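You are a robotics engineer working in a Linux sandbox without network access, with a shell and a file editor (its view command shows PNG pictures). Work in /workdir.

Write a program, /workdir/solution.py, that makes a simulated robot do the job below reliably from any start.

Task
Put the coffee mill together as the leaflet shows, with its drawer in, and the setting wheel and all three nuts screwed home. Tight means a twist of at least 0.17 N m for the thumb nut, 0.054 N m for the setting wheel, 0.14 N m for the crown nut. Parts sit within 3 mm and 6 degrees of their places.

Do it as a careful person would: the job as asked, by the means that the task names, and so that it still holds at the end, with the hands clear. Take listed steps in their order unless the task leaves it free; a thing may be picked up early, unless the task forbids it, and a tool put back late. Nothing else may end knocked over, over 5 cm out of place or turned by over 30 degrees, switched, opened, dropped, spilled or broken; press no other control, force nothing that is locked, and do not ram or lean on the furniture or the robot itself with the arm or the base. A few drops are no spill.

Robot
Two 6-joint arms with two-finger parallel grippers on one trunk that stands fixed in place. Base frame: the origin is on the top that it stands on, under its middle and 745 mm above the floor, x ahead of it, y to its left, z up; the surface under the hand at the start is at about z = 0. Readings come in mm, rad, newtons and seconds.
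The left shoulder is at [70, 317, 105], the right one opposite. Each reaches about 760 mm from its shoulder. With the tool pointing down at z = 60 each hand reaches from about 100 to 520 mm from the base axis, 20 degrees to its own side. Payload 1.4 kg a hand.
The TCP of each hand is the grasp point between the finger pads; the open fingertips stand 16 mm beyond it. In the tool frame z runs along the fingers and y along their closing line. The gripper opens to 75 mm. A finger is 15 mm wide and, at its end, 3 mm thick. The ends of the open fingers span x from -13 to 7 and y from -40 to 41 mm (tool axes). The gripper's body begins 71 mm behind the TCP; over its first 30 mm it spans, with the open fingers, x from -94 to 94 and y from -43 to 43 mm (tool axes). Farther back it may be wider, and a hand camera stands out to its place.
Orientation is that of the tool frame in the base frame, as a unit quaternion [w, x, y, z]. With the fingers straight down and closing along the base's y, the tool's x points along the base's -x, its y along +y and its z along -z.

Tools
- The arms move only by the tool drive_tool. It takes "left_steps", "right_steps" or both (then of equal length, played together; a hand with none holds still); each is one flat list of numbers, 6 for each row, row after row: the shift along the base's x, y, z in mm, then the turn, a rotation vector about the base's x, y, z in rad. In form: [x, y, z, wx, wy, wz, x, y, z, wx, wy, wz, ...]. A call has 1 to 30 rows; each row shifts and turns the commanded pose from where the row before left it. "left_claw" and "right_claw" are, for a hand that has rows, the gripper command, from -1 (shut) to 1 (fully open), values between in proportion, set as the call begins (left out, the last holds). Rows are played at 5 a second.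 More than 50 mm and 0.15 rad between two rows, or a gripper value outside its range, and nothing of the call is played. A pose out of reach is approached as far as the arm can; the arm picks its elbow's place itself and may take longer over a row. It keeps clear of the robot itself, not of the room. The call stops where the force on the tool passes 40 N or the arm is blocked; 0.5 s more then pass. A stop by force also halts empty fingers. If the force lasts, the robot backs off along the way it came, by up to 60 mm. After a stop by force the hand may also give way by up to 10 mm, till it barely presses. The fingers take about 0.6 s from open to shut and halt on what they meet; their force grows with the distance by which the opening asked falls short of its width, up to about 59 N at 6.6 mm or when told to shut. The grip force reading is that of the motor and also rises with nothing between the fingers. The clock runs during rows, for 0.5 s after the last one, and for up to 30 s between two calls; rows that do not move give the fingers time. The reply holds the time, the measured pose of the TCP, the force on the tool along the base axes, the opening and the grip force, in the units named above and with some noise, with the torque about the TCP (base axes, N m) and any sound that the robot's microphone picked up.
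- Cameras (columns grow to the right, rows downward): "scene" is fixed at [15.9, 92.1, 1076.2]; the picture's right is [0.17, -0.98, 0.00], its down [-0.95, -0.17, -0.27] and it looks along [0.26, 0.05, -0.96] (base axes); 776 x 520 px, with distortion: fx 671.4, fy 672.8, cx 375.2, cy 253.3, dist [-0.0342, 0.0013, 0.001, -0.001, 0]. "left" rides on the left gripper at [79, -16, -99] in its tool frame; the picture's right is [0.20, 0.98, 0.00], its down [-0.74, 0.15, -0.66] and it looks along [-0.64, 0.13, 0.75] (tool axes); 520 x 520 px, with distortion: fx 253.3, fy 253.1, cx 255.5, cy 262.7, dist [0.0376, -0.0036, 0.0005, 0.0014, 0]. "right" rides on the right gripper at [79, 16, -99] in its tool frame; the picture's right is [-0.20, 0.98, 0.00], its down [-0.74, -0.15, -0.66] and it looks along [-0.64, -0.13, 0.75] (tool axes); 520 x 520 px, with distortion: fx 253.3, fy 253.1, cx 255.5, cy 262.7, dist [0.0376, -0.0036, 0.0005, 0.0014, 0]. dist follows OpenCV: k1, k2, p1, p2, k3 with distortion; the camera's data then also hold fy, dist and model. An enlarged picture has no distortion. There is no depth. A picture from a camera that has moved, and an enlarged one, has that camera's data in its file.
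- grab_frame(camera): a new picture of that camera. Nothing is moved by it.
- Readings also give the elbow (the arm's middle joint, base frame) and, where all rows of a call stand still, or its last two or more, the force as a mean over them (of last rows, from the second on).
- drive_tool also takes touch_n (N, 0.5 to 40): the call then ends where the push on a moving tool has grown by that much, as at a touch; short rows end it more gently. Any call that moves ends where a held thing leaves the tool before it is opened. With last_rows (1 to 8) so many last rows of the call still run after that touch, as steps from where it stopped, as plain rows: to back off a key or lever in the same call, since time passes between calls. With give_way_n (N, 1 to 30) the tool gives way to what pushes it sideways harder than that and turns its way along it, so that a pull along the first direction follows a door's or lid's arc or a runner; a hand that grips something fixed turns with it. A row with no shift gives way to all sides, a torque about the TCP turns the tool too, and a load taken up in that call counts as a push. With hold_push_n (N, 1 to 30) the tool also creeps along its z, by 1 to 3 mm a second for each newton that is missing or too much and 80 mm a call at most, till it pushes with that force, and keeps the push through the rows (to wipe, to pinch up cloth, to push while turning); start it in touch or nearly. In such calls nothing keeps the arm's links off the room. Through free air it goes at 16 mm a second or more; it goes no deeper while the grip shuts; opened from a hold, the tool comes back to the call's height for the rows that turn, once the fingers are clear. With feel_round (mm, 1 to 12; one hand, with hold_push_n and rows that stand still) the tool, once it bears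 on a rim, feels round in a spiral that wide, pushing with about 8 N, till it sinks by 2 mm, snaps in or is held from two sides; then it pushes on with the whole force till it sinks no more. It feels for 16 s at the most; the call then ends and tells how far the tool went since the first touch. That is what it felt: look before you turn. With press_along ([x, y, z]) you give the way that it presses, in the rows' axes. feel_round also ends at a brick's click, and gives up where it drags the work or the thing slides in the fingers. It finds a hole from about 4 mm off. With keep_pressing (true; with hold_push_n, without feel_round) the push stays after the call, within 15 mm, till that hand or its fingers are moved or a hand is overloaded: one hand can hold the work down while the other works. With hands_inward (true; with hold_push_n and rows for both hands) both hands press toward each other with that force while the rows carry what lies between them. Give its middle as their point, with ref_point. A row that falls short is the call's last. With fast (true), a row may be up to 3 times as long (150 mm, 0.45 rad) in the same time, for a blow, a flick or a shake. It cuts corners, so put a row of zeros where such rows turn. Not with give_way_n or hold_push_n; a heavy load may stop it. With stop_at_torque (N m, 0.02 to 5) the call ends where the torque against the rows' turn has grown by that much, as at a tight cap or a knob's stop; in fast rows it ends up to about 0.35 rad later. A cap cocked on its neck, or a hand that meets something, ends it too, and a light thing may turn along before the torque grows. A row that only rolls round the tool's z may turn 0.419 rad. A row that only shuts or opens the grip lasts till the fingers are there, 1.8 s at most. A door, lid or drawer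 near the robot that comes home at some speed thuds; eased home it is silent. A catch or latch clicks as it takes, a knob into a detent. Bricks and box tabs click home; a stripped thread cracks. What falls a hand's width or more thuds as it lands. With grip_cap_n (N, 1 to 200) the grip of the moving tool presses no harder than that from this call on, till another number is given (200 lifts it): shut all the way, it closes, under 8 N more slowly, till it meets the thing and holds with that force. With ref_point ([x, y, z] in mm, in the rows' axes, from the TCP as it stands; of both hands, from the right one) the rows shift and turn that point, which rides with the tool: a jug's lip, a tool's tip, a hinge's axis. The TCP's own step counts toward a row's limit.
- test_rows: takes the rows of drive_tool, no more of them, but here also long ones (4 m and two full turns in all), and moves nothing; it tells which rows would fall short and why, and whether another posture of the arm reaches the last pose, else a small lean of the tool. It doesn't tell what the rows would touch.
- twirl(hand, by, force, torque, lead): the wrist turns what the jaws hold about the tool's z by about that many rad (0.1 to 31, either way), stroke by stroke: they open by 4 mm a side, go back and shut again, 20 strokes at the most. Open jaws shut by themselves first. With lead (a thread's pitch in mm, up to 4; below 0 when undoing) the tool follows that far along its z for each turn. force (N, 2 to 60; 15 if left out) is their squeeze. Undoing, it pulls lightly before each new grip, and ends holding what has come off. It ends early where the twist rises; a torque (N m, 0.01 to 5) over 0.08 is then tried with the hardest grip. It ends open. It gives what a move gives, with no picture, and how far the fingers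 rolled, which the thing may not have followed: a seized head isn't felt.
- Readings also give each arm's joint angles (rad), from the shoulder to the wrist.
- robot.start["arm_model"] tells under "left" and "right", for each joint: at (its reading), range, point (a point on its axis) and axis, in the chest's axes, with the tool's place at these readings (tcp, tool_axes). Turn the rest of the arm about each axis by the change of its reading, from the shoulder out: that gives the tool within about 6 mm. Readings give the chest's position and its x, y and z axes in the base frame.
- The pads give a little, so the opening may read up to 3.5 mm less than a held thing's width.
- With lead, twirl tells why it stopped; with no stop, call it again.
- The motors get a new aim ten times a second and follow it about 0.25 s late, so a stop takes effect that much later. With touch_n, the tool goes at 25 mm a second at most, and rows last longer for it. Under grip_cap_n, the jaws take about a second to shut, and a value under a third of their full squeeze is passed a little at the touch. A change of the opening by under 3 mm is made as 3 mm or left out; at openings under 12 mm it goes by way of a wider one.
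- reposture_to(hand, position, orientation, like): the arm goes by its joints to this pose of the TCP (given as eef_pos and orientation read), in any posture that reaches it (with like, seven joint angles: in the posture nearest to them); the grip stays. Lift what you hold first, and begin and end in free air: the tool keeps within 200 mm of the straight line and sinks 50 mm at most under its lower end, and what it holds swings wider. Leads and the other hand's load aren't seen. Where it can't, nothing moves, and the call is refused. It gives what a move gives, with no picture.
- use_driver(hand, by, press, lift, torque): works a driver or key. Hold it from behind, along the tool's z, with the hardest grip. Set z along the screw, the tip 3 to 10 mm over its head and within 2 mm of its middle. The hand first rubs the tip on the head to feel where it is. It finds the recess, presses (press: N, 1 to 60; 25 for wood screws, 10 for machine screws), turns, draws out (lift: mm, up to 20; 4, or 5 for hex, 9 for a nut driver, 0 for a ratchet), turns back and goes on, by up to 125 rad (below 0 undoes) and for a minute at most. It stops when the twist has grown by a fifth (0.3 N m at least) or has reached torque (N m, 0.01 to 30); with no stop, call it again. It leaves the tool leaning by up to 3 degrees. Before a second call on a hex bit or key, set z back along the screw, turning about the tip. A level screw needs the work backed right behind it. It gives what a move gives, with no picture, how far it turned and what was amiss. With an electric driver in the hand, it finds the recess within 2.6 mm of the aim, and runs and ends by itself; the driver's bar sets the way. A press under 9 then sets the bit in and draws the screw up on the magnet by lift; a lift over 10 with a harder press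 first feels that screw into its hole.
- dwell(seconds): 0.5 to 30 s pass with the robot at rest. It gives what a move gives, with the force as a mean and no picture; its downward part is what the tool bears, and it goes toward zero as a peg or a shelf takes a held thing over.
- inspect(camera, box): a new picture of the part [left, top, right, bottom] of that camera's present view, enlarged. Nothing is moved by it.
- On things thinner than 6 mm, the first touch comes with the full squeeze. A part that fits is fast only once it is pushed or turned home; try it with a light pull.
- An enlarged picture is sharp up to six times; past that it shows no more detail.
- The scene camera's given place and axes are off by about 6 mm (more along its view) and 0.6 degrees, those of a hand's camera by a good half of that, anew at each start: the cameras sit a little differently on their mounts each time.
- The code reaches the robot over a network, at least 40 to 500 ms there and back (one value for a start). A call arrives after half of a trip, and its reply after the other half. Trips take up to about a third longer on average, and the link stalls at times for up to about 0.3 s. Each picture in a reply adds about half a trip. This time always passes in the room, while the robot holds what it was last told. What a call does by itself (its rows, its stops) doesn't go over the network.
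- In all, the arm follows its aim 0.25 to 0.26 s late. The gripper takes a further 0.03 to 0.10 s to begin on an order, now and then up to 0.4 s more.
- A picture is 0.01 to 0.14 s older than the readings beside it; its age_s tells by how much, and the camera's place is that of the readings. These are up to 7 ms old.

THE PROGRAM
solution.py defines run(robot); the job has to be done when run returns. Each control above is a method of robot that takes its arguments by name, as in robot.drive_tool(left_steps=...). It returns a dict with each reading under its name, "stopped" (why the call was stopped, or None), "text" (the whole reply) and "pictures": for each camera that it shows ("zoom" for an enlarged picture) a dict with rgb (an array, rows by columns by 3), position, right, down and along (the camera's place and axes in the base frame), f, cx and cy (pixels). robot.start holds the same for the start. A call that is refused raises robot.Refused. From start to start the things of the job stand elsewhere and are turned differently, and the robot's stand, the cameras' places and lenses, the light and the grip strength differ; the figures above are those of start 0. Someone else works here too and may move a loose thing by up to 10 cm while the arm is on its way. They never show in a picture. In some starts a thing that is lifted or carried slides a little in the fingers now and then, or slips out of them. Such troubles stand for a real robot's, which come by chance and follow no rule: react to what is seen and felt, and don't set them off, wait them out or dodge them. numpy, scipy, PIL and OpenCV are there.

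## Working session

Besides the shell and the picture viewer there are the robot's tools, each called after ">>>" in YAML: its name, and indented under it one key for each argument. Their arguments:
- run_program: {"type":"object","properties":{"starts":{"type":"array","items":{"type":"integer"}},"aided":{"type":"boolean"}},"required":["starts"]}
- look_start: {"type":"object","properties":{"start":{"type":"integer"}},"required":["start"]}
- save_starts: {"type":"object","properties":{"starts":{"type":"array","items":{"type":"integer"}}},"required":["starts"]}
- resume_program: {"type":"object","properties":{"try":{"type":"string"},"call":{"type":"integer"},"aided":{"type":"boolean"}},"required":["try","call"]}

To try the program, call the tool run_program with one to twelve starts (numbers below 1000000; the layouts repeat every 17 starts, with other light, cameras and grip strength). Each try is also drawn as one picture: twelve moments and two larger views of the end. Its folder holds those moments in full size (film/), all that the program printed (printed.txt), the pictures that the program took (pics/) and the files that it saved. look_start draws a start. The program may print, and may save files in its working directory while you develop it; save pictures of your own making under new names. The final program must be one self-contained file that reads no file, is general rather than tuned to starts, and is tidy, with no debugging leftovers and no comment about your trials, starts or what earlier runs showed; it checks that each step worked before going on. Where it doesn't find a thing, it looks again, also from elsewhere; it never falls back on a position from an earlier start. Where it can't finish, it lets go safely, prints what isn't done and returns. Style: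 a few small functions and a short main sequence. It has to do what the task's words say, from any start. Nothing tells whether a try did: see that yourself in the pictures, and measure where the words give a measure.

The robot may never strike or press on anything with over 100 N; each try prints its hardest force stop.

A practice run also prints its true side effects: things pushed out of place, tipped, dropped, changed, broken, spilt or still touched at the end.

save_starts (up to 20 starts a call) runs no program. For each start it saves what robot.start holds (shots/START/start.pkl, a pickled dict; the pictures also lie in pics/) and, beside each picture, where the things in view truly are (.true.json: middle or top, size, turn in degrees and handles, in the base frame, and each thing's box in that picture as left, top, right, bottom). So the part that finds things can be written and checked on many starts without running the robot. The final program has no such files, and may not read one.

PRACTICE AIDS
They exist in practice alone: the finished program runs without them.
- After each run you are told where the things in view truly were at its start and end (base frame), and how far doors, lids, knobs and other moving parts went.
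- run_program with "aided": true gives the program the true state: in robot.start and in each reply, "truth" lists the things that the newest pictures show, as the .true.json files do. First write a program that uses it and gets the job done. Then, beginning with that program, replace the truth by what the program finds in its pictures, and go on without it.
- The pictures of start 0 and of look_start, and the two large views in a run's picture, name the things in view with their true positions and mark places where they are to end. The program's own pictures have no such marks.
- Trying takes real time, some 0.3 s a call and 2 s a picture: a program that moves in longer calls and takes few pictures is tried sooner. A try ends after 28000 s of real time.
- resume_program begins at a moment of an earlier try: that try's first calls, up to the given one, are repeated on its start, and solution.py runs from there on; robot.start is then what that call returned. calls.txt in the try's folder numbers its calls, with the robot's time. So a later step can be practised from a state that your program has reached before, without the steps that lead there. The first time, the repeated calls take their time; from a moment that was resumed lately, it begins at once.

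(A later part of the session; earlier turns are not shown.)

View /workdir/v/a.png

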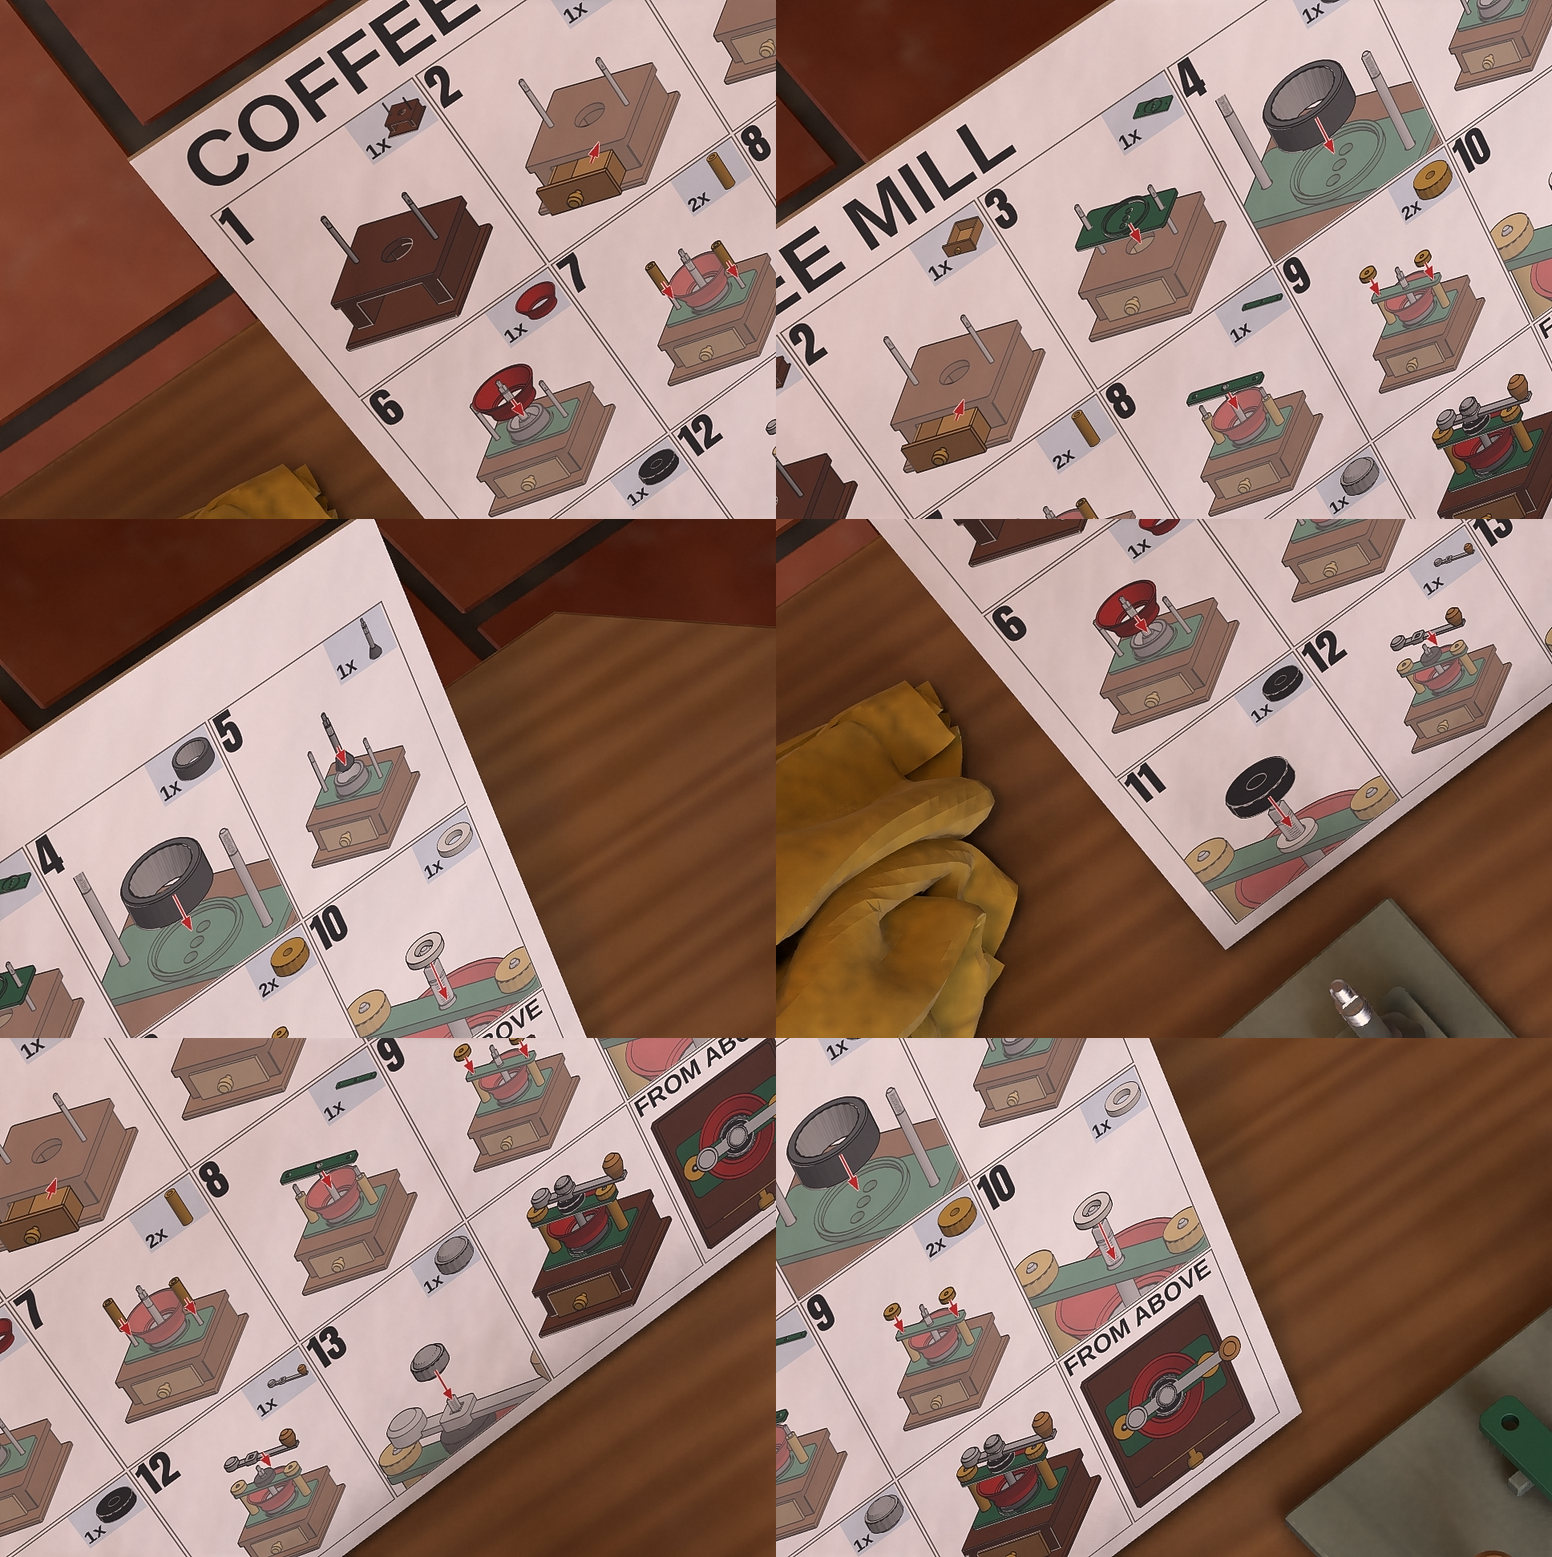

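View /workdir/runs/002_start9/film.png

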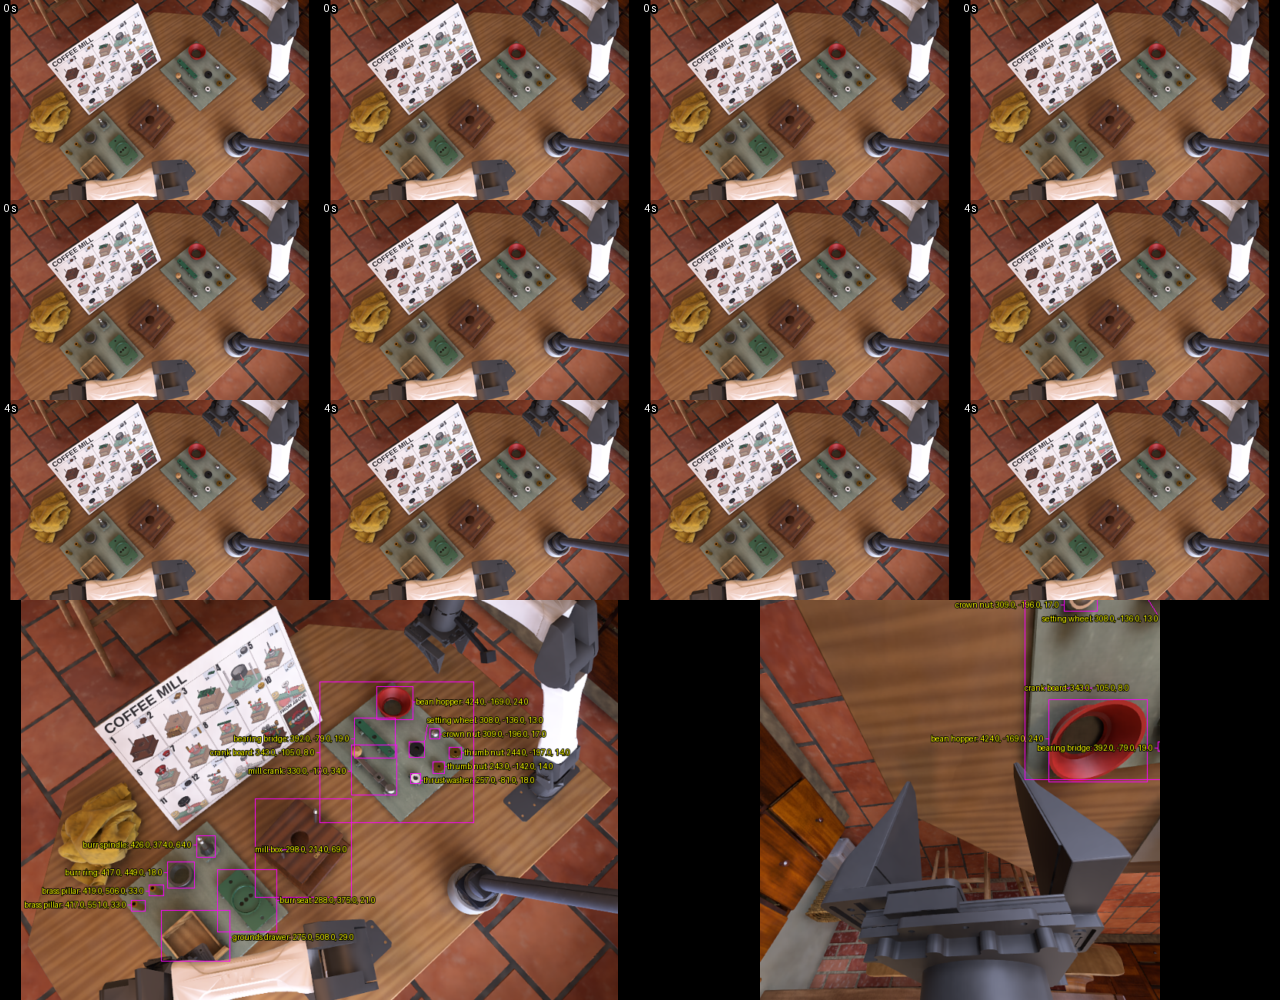

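```bash
cd /workdir; cat > solution.py <<'E'
import numpy as np, os, sys, time, pickle
from scipy.spatial.transform import Rotation as Rot
def run(robot):
    print(os.getcwd(), sys.path, os.listdir('.'))
    print([a for a in dir(robot) if not a.startswith('__')])
    t=time.time()
    r=robot.drive_tool(left_steps=[0,0,20,0,0,0]*3)
    print(time.time()-t, r['text'], list(r.keys()), list(r['pictures'].keys()))
    print(r.get('truth'))
    t=time.time()
    r=robot.dwell(seconds=0.5)
    print(time.time()-t, r['text'], list(r.keys()), list(r['pictures'].keys()))
    r=robot.test_rows(left_steps=[400,0,20,0,0,0]*3)
    print(time.time()-t, r['text'], list(r.keys()), list(r['pictures'].keys()))
    r=robot.grab_frame(camera='left')
    print(time.time()-t, r['text'], list(r.keys()), list(r['pictures'].keys()))
    r=robot.inspect(camera='left',box=[100,100,300,300])
    print(time.time()-t, r['text'], list(r.keys()), list(r['pictures'].keys()))
    p=r['pictures']['zoom']; print({k:(v if k!='rgb' else v.shape) for k,v in p.items()})
    T={}
    for th in robot.start['truth']: print(th)
    S=robot.start['pictures']['scene']
    def proj(X):
        d=np.array(X)-S['position']; z=d@S['along']
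        return S['cx']+S['f']*(d@S['right'])/z, S['cy']+S['f']*(d@S['down'])/z
    for X in ([335,201,69],[297,366,21],[425,410,50],[415,530,30],[355,-50,30],[416,-140,19],[300,-170,10],[273,498,29]):
        u,v=proj(X)
        robot.inspect(camera='scene',box=[u-65,v-43,u+65,v+43])
E
```

```text
(no output)
```

>>> run_program:
  starts: [0]
  aided: true

```text
start 0: the program ran to its end; ended at 4 s after 13 calls; force stops 0; side effects: none; picture: runs/003_start0/film.png
truly, at the start (base frame, mm): mill box middle [335.0, 201.0, 69.0], turned -58.0 degrees; grounds drawer middle [273.0, 498.0, 29.0], turned -83.0 degrees; burr seat middle [297.0, 366.0, 21.0], turned 7.0 degrees; burr ring middle [420.0, 451.0, 18.0], turned -83.0 degrees; burr spindle middle [435.0, 376.0, 64.0], turned -83.0 degrees; bean hopper middle [447.0, -203.0, 24.0], turned -90.0 degrees; brass pillar middle [412.0, 553.0, 33.0], turned -83.0 degrees; brass pillar middle [418.0, 507.0, 33.0], turned -83.0 degrees; bearing bridge middle [416.0, -113.0, 19.0], turned 0.0 degrees; thrust washer middle [281.0, -114.0, 18.0], turned -90.0 degrees; mill crank middle [355.0, -50.0, 34.0], turned 0.0 degrees; thumb nut middle [267.0, -174.0, 14.0], turned -90.0 degrees; thumb nut middle [267.0, -229.0, 14.0], turned -90.0 degrees; setting wheel middle [332.0, -168.0, 13.0], turned -90.0 degrees; crown nut middle [332.0, -228.0, 17.0], turned -90.0 degrees; crank board middle [367.0, -138.0, 8.0], turned -90.0 degrees
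truly, at the end (base frame, mm): mill box middle [335.0, 201.0, 69.0], turned -58.0 degrees; grounds drawer middle [273.0, 498.0, 29.0], turned -83.0 degrees; burr seat middle [297.0, 366.0, 21.0], turned 7.0 degrees; burr ring middle [420.0, 451.0, 18.0], turned -83.0 degrees; burr spindle middle [435.0, 376.0, 64.0], turned -83.0 degrees; bean hopper middle [447.0, -203.0, 24.0], turned -90.0 degrees; brass pillar middle [412.0, 553.0, 33.0], turned -83.0 degrees; brass pillar middle [418.0, 507.0, 33.0], turned -83.0 degrees; bearing bridge middle [416.0, -113.0, 19.0], turned 0.0 degrees; thrust washer middle [281.0, -114.0, 18.0], turned -90.0 degrees; mill crank middle [355.0, -50.0, 34.0], turned 0.0 degrees; thumb nut middle [267.0, -174.0, 14.0], turned -90.0 degrees; thumb nut middle [267.0, -229.0, 14.0], turned -90.0 degrees; setting wheel middle [332.0, -168.0, 13.0], turned -90.0 degrees; crown nut middle [332.0, -228.0, 17.0], turned -90.0 degrees; crank board middle [367.0, -138.0, 8.0], turned -90.0 degrees
s an f, cx and cy of its own', 'truth', 'pictures'] ['zoom']
{'position': array([ 82.2, 521.8, 279.9]), 'right': array([-0.2041,  0.9788,  0.0157]), 'down': array([0.7393, 0.1436, 0.6579]), 'along': array([ 0.6418,  0.1459, -0.753 ]), 'f': 665.0, 'cx': 403.5, 'cy': 421.7, 'age_s': 0.09, 'rgb': (520, 520, 3)}
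{'name': 'mill box', 'centre': [335.0, 201.0, 69.0], 'size': [144.0, 153.0, 138.0], 'yaw': -58.0, 'tilt': 0, 'foot_top_z': [0.0, 138.0]}
{'name': 'grounds drawer', 'centre': [273.0, 498.0, 29.0], 'size': [92.0, 127.0, 41.0], 'yaw': -83.0, 'tilt': 0, 'foot_top_z': [8.0, 49.0]}
{'name': 'burr seat', 'centre': [297.0, 366.0, 21.0], 'size': [122.0, 62.0, 9.0], 'yaw': 7.0, 'tilt': 0, 'foot_top_z': [16.0, 25.0]}
{'name': 'burr ring', 'centre': [420.0, 451.0, 18.0], 'size': [52.0, 52.0, 20.0], 'yaw': -83.0, 'tilt': 0, 'foot_top_z': [8.0, 28.0]}
{'name': 'burr spindle', 'centre': [435.0, 376.0, 64.0], 'size': [30.0, 30.0, 103.0], 'yaw': -83.0, 'tilt': 0, 'foot_top_z': [12.0, 115.0]}
{'name': 'bean hopper', 'centre': [447.0, -203.0, 24.0], 'size': [83.0, 83.0, 32.0], 'yaw': -90.0, 'tilt': 0, 'foot_top_z': [8.0, 40.0]}
{'name': 'brass pillar', 'centre': [412.0, 553.0, 33.0], 'size': [14.0, 14.0, 50.0], 'yaw': -83.0, 'tilt': 0, 'foot_top_z': [8.0, 59.0]}
{'name': 'brass pillar', 'centre': [418.0, 507.0, 33.0], 'size': [14.0, 14.0, 50.0], 'yaw': -83.0, 'tilt': 0, 'foot_top_z': [8.0, 59.0]}
{'name': 'bearing bridge', 'centre': [416.0, -113.0, 19.0], 'size': [122.0, 20.0, 6.0], 'yaw': 0.0, 'tilt': 0, 'foot_top_z': [16.0, 22.0]}
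{'name': 'thrust washer', 'centre': [281.0, -114.0, 18.0], 'size': [22.0, 22.0, 4.0], 'yaw': -90.0, 'tilt': 0, 'foot_top_z': [16.0, 20.0]}
{'name': 'mill crank', 'centre': [355.0, -50.0, 34.0], 'size': [136.0, 24.0, 36.0], 'yaw': 0.0, 'tilt': 0, 'foot_top_z': [16.0, 52.0]}
{'name': 'thumb nut', 'centre': [267.0, -174.0, 14.0], 'size': [25.0, 25.0, 12.0], 'yaw': -90.0, 'tilt': 0, 'foot_top_z': [8.0, 20.0]}
{'name': 'thumb nut', 'centre': [267.0, -229.0, 14.0], 'size': [25.0, 25.0, 12.0], 'yaw': -90.0, 'tilt': 0, 'foot_top_z': [8.0, 20.0]}
{'name': 'setting wheel', 'centre': [332.0, -168.0, 13.0], 'size': [34.0, 34.0, 10.0], 'yaw': -90.0, 'tilt': 0, 'foot_top_z': [8.0, 18.0]}
{'name': 'crown nut', 'centre': [332.0, -228.0, 17.0], 'size': [22.0, 22.0, 17.0], 'yaw': -90.0, 'tilt': 0, 'foot_top_z': [8.0, 25.0]}
{'name': 'crank board', 'centre': [367.0, -138.0, 8.0], 'size': [240.0, 270.0, 16.0], 'yaw': -90.0, 'tilt': 0, 'foot_top_z': [0.0, 16.0]}
```

```bash
cd /workdir; cut -c1-1500 runs/003_start0/printed.txt | head -75; ls runs/003_start0/pics; python3 -c "
import cv2, numpy as np,glob
g=[cv2.imread(f) for f in sorted(glob.glob('runs/003_start0/pics/*zoom.png'))[1:]]
print([x.shape for x in g])
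g=[cv2.resize(x,(776,516)) for x in g]
cv2.imwrite('v/a.png', np.vstack([np.hstack(g[0:2]),np.hstack(g[2:4])]))
cv2.imwrite('v/b.png', np.vstack([np.hstack(g[4:6]),np.hstack(g[6:8])]))
"
```

```text
['Refused', '_answer', '_n', 'start']
0.9136600494384766 time: 1.2
left_eef_pos: [161.9, 539.7, 180.7]
left_orientation: [-0.001, -0.001, 1.0, 0.007]
left_force: [-1.4, -1.5, -2.1]
left_wrist_torque: [0.03, -0.02, -0.01]
left_grip_width: 74.9
left_grip_force: 0.1
left_joint angles: [-1.019, 0.044, 0.0, 1.559, 1.529, 1.58, -1.018]
left_elbow: [77.1, 327.1, 369.0]
left hand out of reach, approached as far as the arm can: row 3 (row 3: joint 4 at its end (1 is at the shoulder); short by 9.0 mm and 0.0 rad)
right_eef_pos: [396.3, -296.1, 131.4]
right_orientation: [-0.009, 0.001, 1.0, 0.002]
right_force: [-0.2, 0.1, 0.3]
right_wrist_torque: [0.01, -0.02, 0.0]
right_grip_width: 74.9
right_grip_force: 0.0
right_joint angles: [0.009, 0.447, 0.0, 1.255, 1.459, 1.567, 0.01]
right_elbow: [194.1, -298.9, 342.9]
left joints allow a turn about the tool's z of: [1.047, -0.873]
chest position: [-0.0, -0.1, 105.0]
chest axes: [[1.0, 0.0, 0.0], [0.0, 1.0, 0.0], [0.0, 0.0, 1.0]] ['stopped', 'text', 'time', 'left_eef_pos', 'left_orientation', 'left_force', 'left_wrist_torque', 'left_grip_width', 'left_grip_force', 'left_joint angles', 'left_elbow', 'left hand out of reach, approached as far as the arm can', 'right_eef_pos', 'right_orientation', 'right_force', 'right_wrist_torque', 'right_grip_width', 'right_grip_force', 'right_joint angles', 'right_elbow', "left joints allow a turn about the tool's z of", 'chest position', 'chest axes', 'truth', 'pictures'] []
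[{'name': 'mill box', 'centre': [335.0, 201.0, 69.0], 'size': [144.0, 153.0, 138.0], 'yaw': -58.0, 'tilt': 0, 'foot_top_z': [0.0, 138.0]}, {'name': 'grounds drawer', 'centre': [273.0, 498.0, 29.0], 'size': [92.0, 127.0, 41.0], 'yaw': -83.0, 'tilt': 0, 'foot_top_z': [8.0, 49.0]}, {'name': 'burr seat', 'centre': [297.0, 366.0, 21.0], 'size': [122.0, 62.0, 9.0], 'yaw': 7.0, 'tilt': 0, 'foot_top_z': [16.0, 25.0]}, {'name': 'burr ring', 'centre': [420.0, 451.0, 18.0], 'size': [52.0, 52.0, 20.0], 'yaw': -83.0, 'tilt': 0, 'foot_top_z': [8.0, 28.0]}, {'name': 'burr spindle', 'centre': [435.0, 376.0, 64.0], 'size': [30.0, 30.0, 103.0], 'yaw': -83.0, 'tilt': 0, 'foot_top_z': [12.0, 115.0]}, {'name': 'bean hopper', 'centre': [447.0, -203.0, 24.0], 'size': [83.0, 83.0, 32.0], 'yaw': -90.0, 'tilt': 0, 'foot_top_z': [8.0, 40.0]}, {'name': 'brass pillar', 'centre': [412.0, 553.0, 33.0], 'size': [14.0, 14.0, 50.0], 'yaw': -83.0, 'tilt': 0, 'foot_top_z': [8.0, 59.0]}, {'name': 'brass pillar', 'centre': [418.0, 507.0, 33.0], 'size': [14.0, 14.0, 50.0], 'yaw': -83.0, 'tilt': 0, 'foot_top_z': [8.0, 59.0]}, {'name': 'bearing bridge', 'centre': [416.0, -113.0, 19.0], 'size': [122.0, 20.0, 6.0], 'yaw': 0.0, 'tilt': 0, 'foot_top_z': [16.0, 22.0]}, {'name': 'thrust washer', 'centre': [281.0, -114.0, 18.0], 'size': [22.0, 22.0, 4.0], 'yaw': -90.0, 'tilt': 0, 'foot_top_z': [16.0, 20.0]}, {'name': 'mill crank', 'centre': [355.0, -50.0, 34.0], 'size': [136.0, 24.0, 36.0], 'yaw': 0.0, 'tilt': 0, 'foot_top
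0.7016029357910156 time: 2.3
left_eef_pos: [161.9, 539.8, 180.7]
left_orientation: [-0.001, -0.001, 1.0, 0.007]
left_force: [-1.4, -1.8, -2.8]
left_mean force: [-0.68, -1.33, -1.42]
left_wrist_torque: [0.05, -0.01, 0.03]
left_grip_width: 74.9
left_grip_force: 0.1
left_joint angles: [-1.019, 0.044, 0.0, 1.559, 1.527, 1.58, -1.018]
left_elbow: [77.1, 327.1, 369.0]
right_eef_pos: [396.3, -296.1, 131.4]
right_orientation: [-0.009, 0.001, 1.0, 0.002]
right_force: [0.0, 0.5, -1.5]
right_mean force: [0.12, 0.22, -0.3]
right_wrist_torque: [0.0, 0.02, -0.01]
right_grip_width: 74.9
right_grip_force: 0.0
right_joint angles: [0.009, 0.447, 0.0, 1.255, 1.459, 1.567, 0.01]
right_elbow: [194.1, -298.9, 342.9]
chest position: [-0.0, -0.1, 105.0]
chest axes: [[1.0, 0.0, 0.0], [0.0, 1.0, 0.0], [0.0, 0.0, 1.0]] ['stopped', 'text', 'time', 'left_eef_pos', 'left_orientation', 'left_force', 'left_mean force', 'left_wrist_torque', 'left_grip_width', 'left_grip_force', 'left_joint angles', 'left_elbow', 'right_eef_pos', 'right_orientation', 'right_force', 'right_mean force', 'right_wrist_torque', 'right_grip_width', 'right_grip_force', 'right_joint angles', 'right_elbow', 'chest position', 'chest axes', 'truth', 'pictures'] []
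0.8962271213531494 left hand would fall short: row 1, 2, 3 (row 1: joint 4 at its end (1 is at the shoulder); short by 367.0 mm and 0.0 rad; no clear posture reaches the last pose from here) ['stopped', 'text', 'left hand would fall short', 'truth', 'pictures'] []
1.592653512954712 taken ['stopped', 'text', 'taken', 'truth', 'pictures'] ['left']
2.1847198009490967 2.63 times; it has an f, cx and cy of its own ['stopped', 'text', '2.63 times; it has an f, cx and cy of its own', 'truth', 'pictures'] ['zoom']
{'position': array([ 82.2, 521.8, 279.9]), 'right': array([-0.2041,  0.9788,  0.0157]), 'down': array([0.7393, 0.1436, 0.6579]), 'along': array([ 0.6418,  0.1459, -0.753 ]), 'f': 665.0, 'cx': 403.5, 'cy': 421.7, 'age_s': 0.09, 'rgb': (520, 520, 3)}
{'name': 'mill box', 'centre': [335.0, 201.0, 69.0], 'size': [144.0, 153.0, 138.0], 'yaw': -58.0, 'tilt': 0, 'foot_top_z': [0.0, 138.0]}
{'name': 'grounds drawer', 'centre': [273.0, 498.0, 29.0], 'size': [92.0, 127.0, 41.0], 'yaw': -83.0, 'tilt': 0, 'foot_top_z': [8.0, 49.0]}
{'name': 'burr seat', 'centre': [297.0, 366.0, 21.0], 'size': [122.0, 62.0, 9.0], 'yaw': 7.0, 'tilt': 0, 'foot_top_z': [16.0, 25.0]}
{'name': 'burr ring', 'centre': [420.0, 451.0, 18.0], 'size': [52.0, 52.0, 20.0], 'yaw': -83.0, 'tilt': 0, 'foot_top_z': [8.0, 28.0]}
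{'name': 'burr spindle', 'centre': [435.0, 376.0, 64.0], 'size': [30.0, 30.0, 103.0], 'yaw': -83.0, 'tilt': 0, 'foot_top_z': [12.0, 115.0]}
{'name': 'bean hopper', 'centre': [447.0, -203.0, 24.0], 'size': [83.0, 83.0, 32.0], 'yaw': -90.0, 'tilt': 0, 'foot_top_z': [8.0, 40.0]}
{'name': 'brass pillar', 'centre': [412.0, 553.0, 33.0], 'size': [14.0, 14.0, 50.0], 'yaw': -83.0, 'tilt': 0, 'foot_top_z': [8.0, 59.0]}
{'name': 'brass pillar', 'centre': [418.0, 507.0, 33.0], 'size': [14.0, 14.0, 50.0], 'yaw': -83.0, 'tilt': 0, 'foot_top_z': [8.0, 59.0]}
{'name': 'bearing bridge', 'centre': [416.0, -113.0, 19.0], 'size': [122.0, 20.0, 6.0], 'yaw': 0.0, 'tilt': 0, 'foot_top_z': [16.0, 22.0]}
{'name': 'thrust washer', 'centre': [281.0, -114.0, 18.0], 'size': [22.0, 22.0, 4.0], 'yaw': -90.0, 'tilt': 0, 'foot_top_z': [16.0, 20.0]}
{'name': 'mill crank', 'centre': [355.0, -50.0, 34.0], 'size': [136.0, 24.0, 36.0], 'yaw': 0.0, 'tilt': 0, 'foot_top_z': [16.0, 52.0]}
{'name': 'thumb nut', 'centre': [267.0, -174.0, 14.0], 'size': [25.0, 25.0, 12.0], 'yaw': -90.0, 'tilt': 0, 'foot_top_z': [8.0, 20.0]}
{'name': 'thumb nut', 'centre': [267.0, -229.0, 14.0], 'size': [25.0, 25.0, 12.0], 'yaw': -90.0, 'tilt': 0, 'foot_top_z': [8.0, 20.0]}
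{'name': 'setting wheel', 'centre': [332.0, -168.0, 13.0], 'size': [34.0, 34.0, 10.0], 'yaw': -90.0, 'tilt': 0, 'foot_top_z': [8.0, 18.0]}
{'name': 'crown nut', 'centre': [332.0, -228.0, 17.0], 'size': [22.0, 22.0, 17.0], 'yaw': -90.0, 'tilt': 0, 'foot_top_z': [8.0, 25.0]}
{'name': 'crank board', 'centre': [367.0, -138.0, 8.0], 'size': [240.0, 270.0, 16.0], 'yaw': -90.0, 'tilt': 0, 'foot_top_z': [0.0, 16.0]}
000_left.json
000_left.png
000_right.json
000_right.png
000_scene.json
000_scene.png
004_left.json
004_left.png
005_zoom.json
005_zoom.png
006_zoom.json
006_zoom.png
007_zoom.json
007_zoom.png
008_zoom.json
008_zoom.png
009_zoom.json
009_zoom.png
010_zoom.json
010_zoom.png
011_zoom.json
011_zoom.png
012_zoom.json
012_zoom.png
013_zoom.json
013_zoom.png
[(519, 776, 3), (519, 776, 3), (519, 776, 3), (519, 776, 3), (519, 776, 3), (519, 776, 3), (519, 776, 3), (519, 776, 3)]
```

View /workdir/v/a.png

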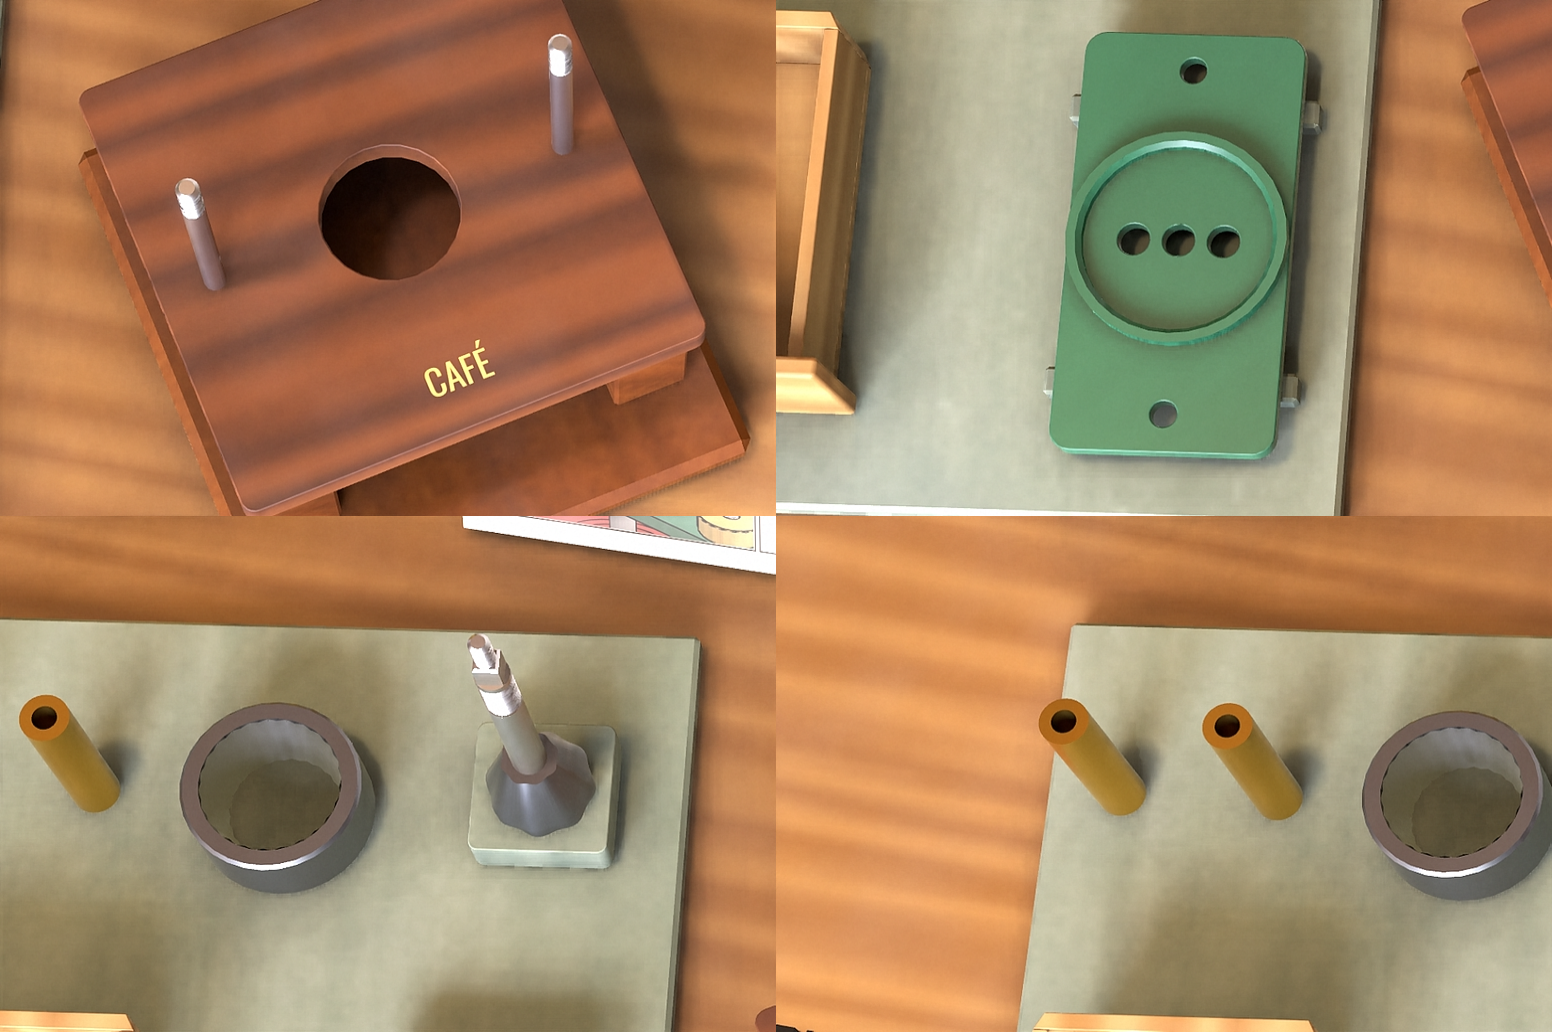

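View /workdir/v/b.png

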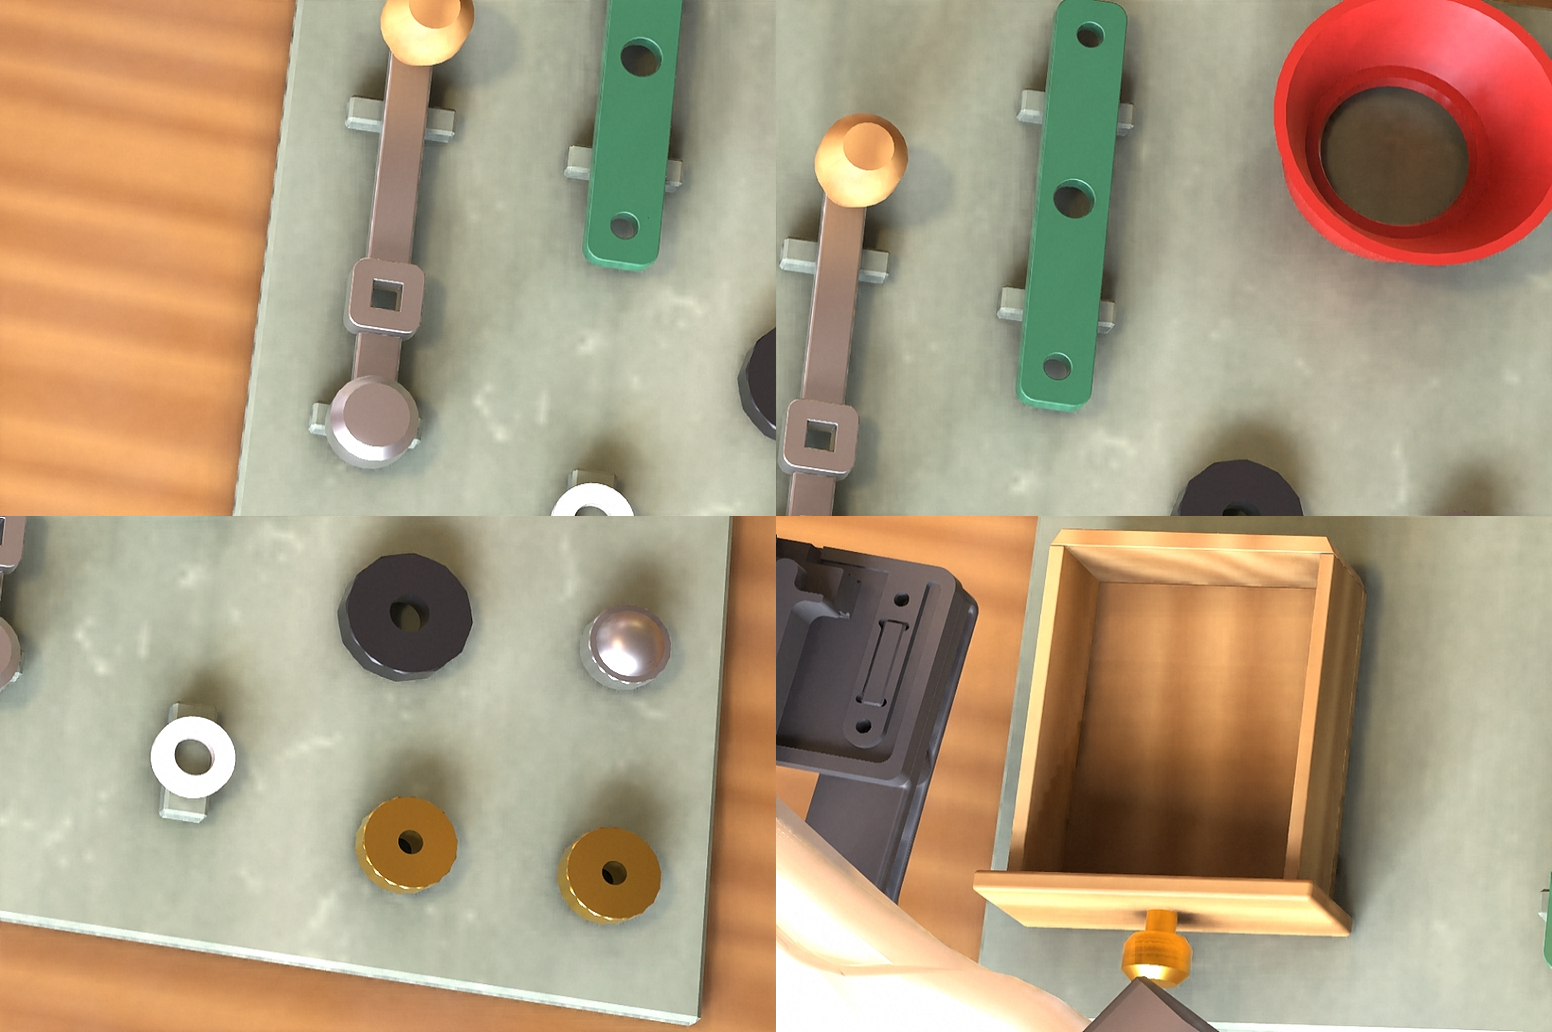

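```bash
mkdir -p /workdir/dev; cd /workdir; cat > dev/base.py <<'E'
import numpy as np, json, time
from scipy.spatial.transform import Rotation as Rot
def rotv(v): return Rot.from_rotvec(v).as_matrix()
def logr(R): return Rot.from_matrix(R).as_rotvec()
def quat(q): return Rot.from_quat([q[1],q[2],q[3],q[0]]).as_matrix()
def Rz(a): return rotv([0,0,a])
DOWN=np.diag([-1.,1,-1])
def tool(head,lean=0):
    return Rz(np.radians(head))@rotv([0,-np.radians(lean),0])@DOWN
class Kin:
    def __init__(s,m,chest):
        k=[0,1,3,4,5,6]
        s.q0=np.array(m['at'])[k]; s.rng=np.array(m['range'])[k]
        s.pt=np.array(m['point'])[k]+chest; s.ax=np.array(m['axis'])[k]; s.ax/=np.linalg.norm(s.ax,axis=1)[:,None]
        s.p=np.array(m['tcp'])+chest; s.R=Rot.from_matrix(np.array(m['tool_axes']).T).as_matrix()
    def fk(s,q):
        R=np.eye(3);t=np.zeros(3);A=[];P=[]
        for i in range(6):
            A.append(R@s.ax[i]);P.append(R@s.pt[i]+t)
            Ri=rotv(s.ax[i]*(q[i]-s.q0[i])); t=R@(s.pt[i]-Ri@s.pt[i])+t; R=R@Ri
        p=R@s.p+t; A=np.array(A);P=np.array(P)
        return p,R@s.R,np.vstack([np.cross(A,p-P).T,A.T])
    def ik(s,p,R,q):
        q=np.array(q,float)
        for _ in range(60):
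            pp,RR,J=s.fk(q); e=np.r_[p-pp,200*logr(R@RR.T)]; J[3:]*=200
            if np.abs(e).max()<.01: return q
            d=np.linalg.solve(J.T@J+np.eye(6)*20,J.T@e); q+=d*min(1,.4/np.abs(d).max())
        return None
    def margin(s,q): return -9 if q is None else np.minimum(q-s.rng[:,0],s.rng[:,1]-q).min()
class Bot:
    def __init__(s,robot):
        s.robot=robot; s.r=robot.start; s.n=0; s.f=open('log.jsonl','w')
        s.kin={h:Kin(robot.start['arm_model'][h],np.array([0,0,105.])) for h in ('left','right')} if 'arm_model' in robot.start else None
    def call(s,name,**k):
        t=time.time(); r=getattr(s.robot,name)(**k); s.n+=1
        if 'left_eef_pos' in r: s.r=r
        s.f.write(json.dumps(dict(n=s.n,name=name,args=k,wall=time.time()-t,r={a:b for a,b in r.items() if a not in('pictures',)}),default=lambda o:np.asarray(o).tolist())+'\n'); s.f.flush()
        return r
    def pos(s,h): return np.array(s.r[h+'_eef_pos'])
    def rot(s,h): return quat(s.r[h+'_orientation'])
    def q(s,h): return np.array(s.r[h+'_joint angles'])[[0,1,3,4,5,6]]
    def step(s,h,d=(0,0,0),w=(0,0,0),mm=30,rad=.1,extra=0,**k):
        d=np.array(d,float);w=np.array(w,float)
        n=max(1,int(np.ceil(max(np.linalg.norm(d)/mm,np.linalg.norm(w)/rad))))
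        rows=[list(np.r_[d,w]/n)]*n+[[0]*6]*extra
        while rows:
            r=s.call('drive_tool',**{h+'_steps':[float(x) for row in rows[:30] for x in row]},**k); rows=rows[30:]
            if r['stopped']: print('stopped',s.n,r['stopped']); break
        return r
    def go(s,h,p,R=None,**k):
        R=s.rot(h) if R is None else R
        return s.step(h,np.array(p)-s.pos(h),logr(R@s.rot(h).T),**k)
    def cam(s,h):
        if h=='scene':
            c=s.robot.start['pictures'][h]; return c['position'],np.array([c['right'],c['down'],c['along']]).T,c
        c=s.robot.start['pictures'][h]; R0=quat(s.robot.start[h+'_orientation']); p0=np.array(s.robot.start[h+'_eef_pos'])
        D=s.rot(h)@R0.T
        return s.pos(h)+D@(c['position']-p0),D@np.array([c['right'],c['down'],c['along']]).T,c
    def zoom(s,h,X,z):
        p,R,c=s.cam(h); d=R.T@(np.array(X)-p); u=c['cx']+c['f']*d[0]/d[2]; v=c['cy']+c['f']*d[1]/d[2]
        H,W=c['rgb'].shape[:2]; a=W/2/z;b=H/2/z
        u=np.clip(u,a,W-a);v=np.clip(v,b,H-b)
        return s.call('inspect',camera=h,box=[float(x) for x in (u-a,v-b,u+a,v+b)])
E
cat > k1.py <<'E'
import sys; sys.path.insert(0,'dev')
from base import *
import pickle
s=pickle.load(open('shots/0/start.pkl','rb'))
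K=Kin(s['arm_model']['left'],np.array([0,0,105.]))
p,R,J=K.fk(np.array([-1.019, 0.044, 1.559, 1.527, 1.58, -1.018])); print(p,Rot.from_matrix(R).as_quat())
q0=np.array([0,.4,1.3,1.4,1.57,0])
print('lean   '+' '.join(f'{r:4d}' for r in range(100,640,40)))
for lean in (-5,0,3,5,10,15,20,30,45,60):
    out=[]
    for r in range(100,640,40):
        zs=[z for z in range(0,400,4) if K.margin(K.ik(np.array([60+r,300,z]),tool(0,lean),q0))>0.0] if 0 else None
        lo,hi=None,None
        q=q0
        for z in range(20,400,5):
            qq=K.ik(np.array([60+r,300,z]),tool(0,lean),q)
            if qq is not None: q=qq
            if K.margin(qq)>0: hi=z; lo=z if lo is None else lo
            elif hi: break
        out.append(f'{hi or 0:4d}')
    print(f'{lean:5d}  '+' '.join(out))
E
python3 k1.py
cat > solution.py <<'E'
import sys; sys.path.insert(0,'/workdir/dev')
from base import *
def run(robot):
    b=Bot(robot)
    T={}
    for t in robot.start['truth']: T.setdefault(t['name'],np.array(t['centre']))
    def look(h,X,dist,head,lean,zooms,side=0):
        R=tool(head,lean)
        p,C,c=b.cam(h); Ct=b.rot(h).T@C; pt=b.rot(h).T@(p-b.pos(h))
        cp=np.array(X)-dist*(R@Ct@np.array([side,-0.45,0.89]))
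        tp=cp-R@pt
        q=b.kin[h].ik(tp,R,b.q(h)); print(h,X,tp.round(),b.kin[h].margin(q))
        if b.kin[h].margin(q)<0 or tp[2]<60: return
        b.go(h,tp,R); print(b.n,(b.pos(h)-tp).round(1),np.degrees(logr(b.rot(h)@R.T)).round(1))
        b.go(h,tp,R); print(b.n,(b.pos(h)-tp).round(1),np.degrees(logr(b.rot(h)@R.T)).round(1))
        b.call('grab_frame',camera=h)
        for Y,z in zooms: b.zoom(h,Y,z)
    b.go('right',[300,-300,150],tool(0,20))
    for head,lean in ((0,20),(30,40),(-20,45)):
        look('right',[300,-190,15],170,head,lean,[([267,-174,14],5),([332,-168,13],5),([332,-228,17],5),([281,-114,18],5),([447,-203,24],4),([355,-50,34],3)])
    look('right',[355,-50,30],180,70,45,[([355,-50,34],2.4),([315,-50,24],5),([405,-50,34],5),([416,-113,19],2.5)])
    look('right',[447,-203,24],170,0,50,[([447,-203,24],3.5)])
    b.go('right',[300,-300,150],tool(0,20))
    b.go('left',[220,450,170],tool(20,20))
    look('left',[273,498,29],200,20,25,[([273,498,29],2.5),([210,490,29],4)])
    look('left',[297,366,21],170,0,25,[([297,366,21],2.4)])
    look('left',[435,376,70],220,0,55,[([435,376,64],3.5),([435,376,95],6),([435,376,35],6),([420,451,18],5),([418,507,33],5)])
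    look('left',[335,201,69],240,-20,50,[([335,201,69],2.2),([310,243,130],6),([362,158,130],6),([275,165,35],3)])
E
```

```text
[162.14381956 540.17557905 180.70436397] [-5.48067903e-04  9.99972256e-01  7.37872927e-03 -8.60926423e-04]
lean    100  140  180  220  260  300  340  380  420  460  500  540  580  620
   -5   140  150  160  160  155  145  125   95   50    0    0    0    0    0
    0   145  165  175  180  175  165  150  125   90   30    0    0    0    0
    3   155  170  185  190  185  180  165  145  110   60    0    0    0    0
    5   155  175  190  195  195  190  175  155  125   75    0    0    0    0
   10   165  190  205  215  215  210  200  185  155  115   45    0    0    0
   15   180  205  225  235  235  235  225  210  185  150   95    0    0    0
   20   190  220  240  255  260  255  250  235  215  185  135   55    0    0
   30   225  260  280  295  305  305  300  290  270  245  200  145   65    0
   45   290  325  350  365  375  375  375  365  345  320  290  250  200  135
   60   370  395  395  395  395  395  395  395  395  395  370  340  300  255
```

>>> run_program:
  starts: [0]
  aided: true

```text
start 0: the program ran to its end; ended at 37 s after 65 calls; force stops 0; side effects: none; picture: runs/004_start0/film.png
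truly, at the start (base frame, mm): mill box middle [335.0, 201.0, 69.0], turned -58.0 degrees; grounds drawer middle [273.0, 498.0, 29.0], turned -83.0 degrees; burr seat middle [297.0, 366.0, 21.0], turned 7.0 degrees; burr ring middle [420.0, 451.0, 18.0], turned -83.0 degrees; burr spindle middle [435.0, 376.0, 64.0], turned -83.0 degrees; bean hopper middle [447.0, -203.0, 24.0], turned -90.0 degrees; brass pillar middle [412.0, 553.0, 33.0], turned -83.0 degrees; brass pillar middle [418.0, 507.0, 33.0], turned -83.0 degrees; bearing bridge middle [416.0, -113.0, 19.0], turned 0.0 degrees; thrust washer middle [281.0, -114.0, 18.0], turned -90.0 degrees; mill crank middle [355.0, -50.0, 34.0], turned 0.0 degrees; thumb nut middle [267.0, -174.0, 14.0], turned -90.0 degrees; thumb nut middle [267.0, -229.0, 14.0], turned -90.0 degrees; setting wheel middle [332.0, -168.0, 13.0], turned -90.0 degrees; crown nut middle [332.0, -228.0, 17.0], turned -90.0 degrees; crank board middle [367.0, -138.0, 8.0], turned -90.0 degrees
truly, at the end (base frame, mm): mill box middle [335.0, 201.0, 69.0], turned -58.0 degrees; grounds drawer middle [273.0, 498.0, 29.0], turned -83.0 degrees; burr seat middle [297.0, 366.0, 21.0], turned 7.0 degrees; burr ring middle [420.0, 451.0, 18.0], turned -83.0 degrees; burr spindle middle [435.0, 376.0, 64.0], turned -83.0 degrees; bean hopper middle [447.0, -203.0, 24.0], turned -90.0 degrees; brass pillar middle [412.0, 553.0, 33.0], turned -83.0 degrees; brass pillar middle [418.0, 507.0, 33.0], turned -83.0 degrees; bearing bridge middle [416.0, -113.0, 19.0], turned 0.0 degrees; thrust washer middle [281.0, -114.0, 18.0], turned -90.0 degrees; mill crank middle [355.0, -50.0, 34.0], turned 0.0 degrees; thumb nut middle [267.0, -174.0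, 14.0], turned -90.0 degrees; thumb nut middle [267.0, -229.0, 14.0], turned -90.0 degrees; setting wheel middle [332.0, -168.0, 13.0], turned -90.0 degrees; crown nut middle [332.0, -228.0, 17.0], turned -90.0 degrees; crank board middle [367.0, -138.0, 8.0], turned -90.0 degrees
right [300, -190, 15] [ 314. -198.   89.] 0.6734916870928567
2 [-0.3 -0.3  3. ] [ 0.3 -0.4  0.2]
3 [ 0.  -0.3 -1.8] [-0.1  0.5 -0. ]
right [300, -190, 15] [ 293. -203.   89.] 0.5819599494101939
11 [-0.1  0.6 -1.8] [-0.3  0.  -0.4]
12 [-0.5 -0.2 -1.7] [ 0.3  0.  -0. ]
right [300, -190, 15] [ 280. -191.   88.] 0.6735337473015122
20 [-0.8 -1.5 -1.2] [-0.1  0.3  0.4]
21 [-0.1  0.5 -0.5] [-0.5  0.1  0.1]
right [355, -50, 30] [353. -78. 108.] 0.9843330981303433
29 [-0.2  0.4  2.5] [ 0.3 -0.1 -0.8]
30 [ 0.  -1.  -0.1] [0.  0.2 0.1]
right [447, -203, 24] [ 422. -211.   95.] 0.7738463629314967
36 [-2.3  1.8 -2.1] [-0.2  0.7  1.2]
37 [ 0.2 -0.2  0.4] [-0.3 -0.1 -0.5]
left [273, 498, 29] [260. 501. 128.] 0.5944450663506174
42 [ 0.2 -1.3  3.7] [ 0.3 -0.5  0.2]
43 [-0.1 -0.3 -0.6] [ 0.1 -0.1 -0. ]
left [297, 366, 21] [305. 374.  97.] 0.7182203571130528
47 [-0.3  1.4 -0.9] [-0.5  0.3  0. ]
48 [ 0.1 -0.4 -1.8] [-0.   0.  -0.4]
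left [435, 376, 70] [357. 382. 158.] 0.7302102113247462
51 [ 0.3 -1.5 -0.4] [0.2 0.4 0.1]
52 [ 0.1  1.  -0.3] [-0.2 -0.3  0.3]
left [335, 201, 69] [254. 235. 172.] 0.6384797775897909
59 [ 0.9  0.2 -1.9] [ 0.1 -0.  -0.1]
60 [ 0.8 -0.4 -0.1] [ 0.1 -0.1 -0. ]
```

```bash
cd /workdir; cat > mont.py <<'E'
import sys,cv2,numpy as np,glob
# usage: mont.py out cols size run n1 n2 ... (or files)
out,cols,size=sys.argv[1],int(sys.argv[2]),int(sys.argv[3]); run=sys.argv[4]
fs=[]
for a in sys.argv[5:]:
    if a.replace('-','').isdigit():
        lo,hi=(a.split('-')+[a])[:2] if '-' in a else (a,a)
        for n in range(int(lo),int(hi)+1): fs+=sorted(glob.glob(glob.glob(f'runs/{run}_*')[0]+f'/pics/{n:03d}_*.png'))
    else: fs+=sorted(glob.glob(a)) or sorted(glob.glob(glob.glob(f'runs/{run}_*')[0]+'/'+a))
g=[]
for f in fs:
    im=cv2.imread(f); s=size/max(im.shape[:2]); im=cv2.resize(im,None,fx=s,fy=s,interpolation=cv2.INTER_AREA if s<1 else cv2.INTER_CUBIC)
    cv2.putText(im,f.split('/')[-1][:-4],(3,14),0,.5,(0,255,255),1); g.append(im)
H=max(i.shape[0] for i in g); W=max(i.shape[1] for i in g)
g=[np.pad(i,((0,H-i.shape[0]),(0,W-i.shape[1]),(0,0))) for i in g]
while len(g)%cols: g.append(np.zeros_like(g[0]))
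cv2.imwrite(f'v/{out}.png',np.vstack([np.hstack(g[i:i+cols]) for i in range(0,len(g),cols)]))
E
python3 mont.py a 3 520 004 4 13-18 22 27 ; python3 mont.py b 3 520 004 31-35 39 44-46;python3 mont.py c 3 520 004 50 54-57 62-65
```

```text
(no output)
```

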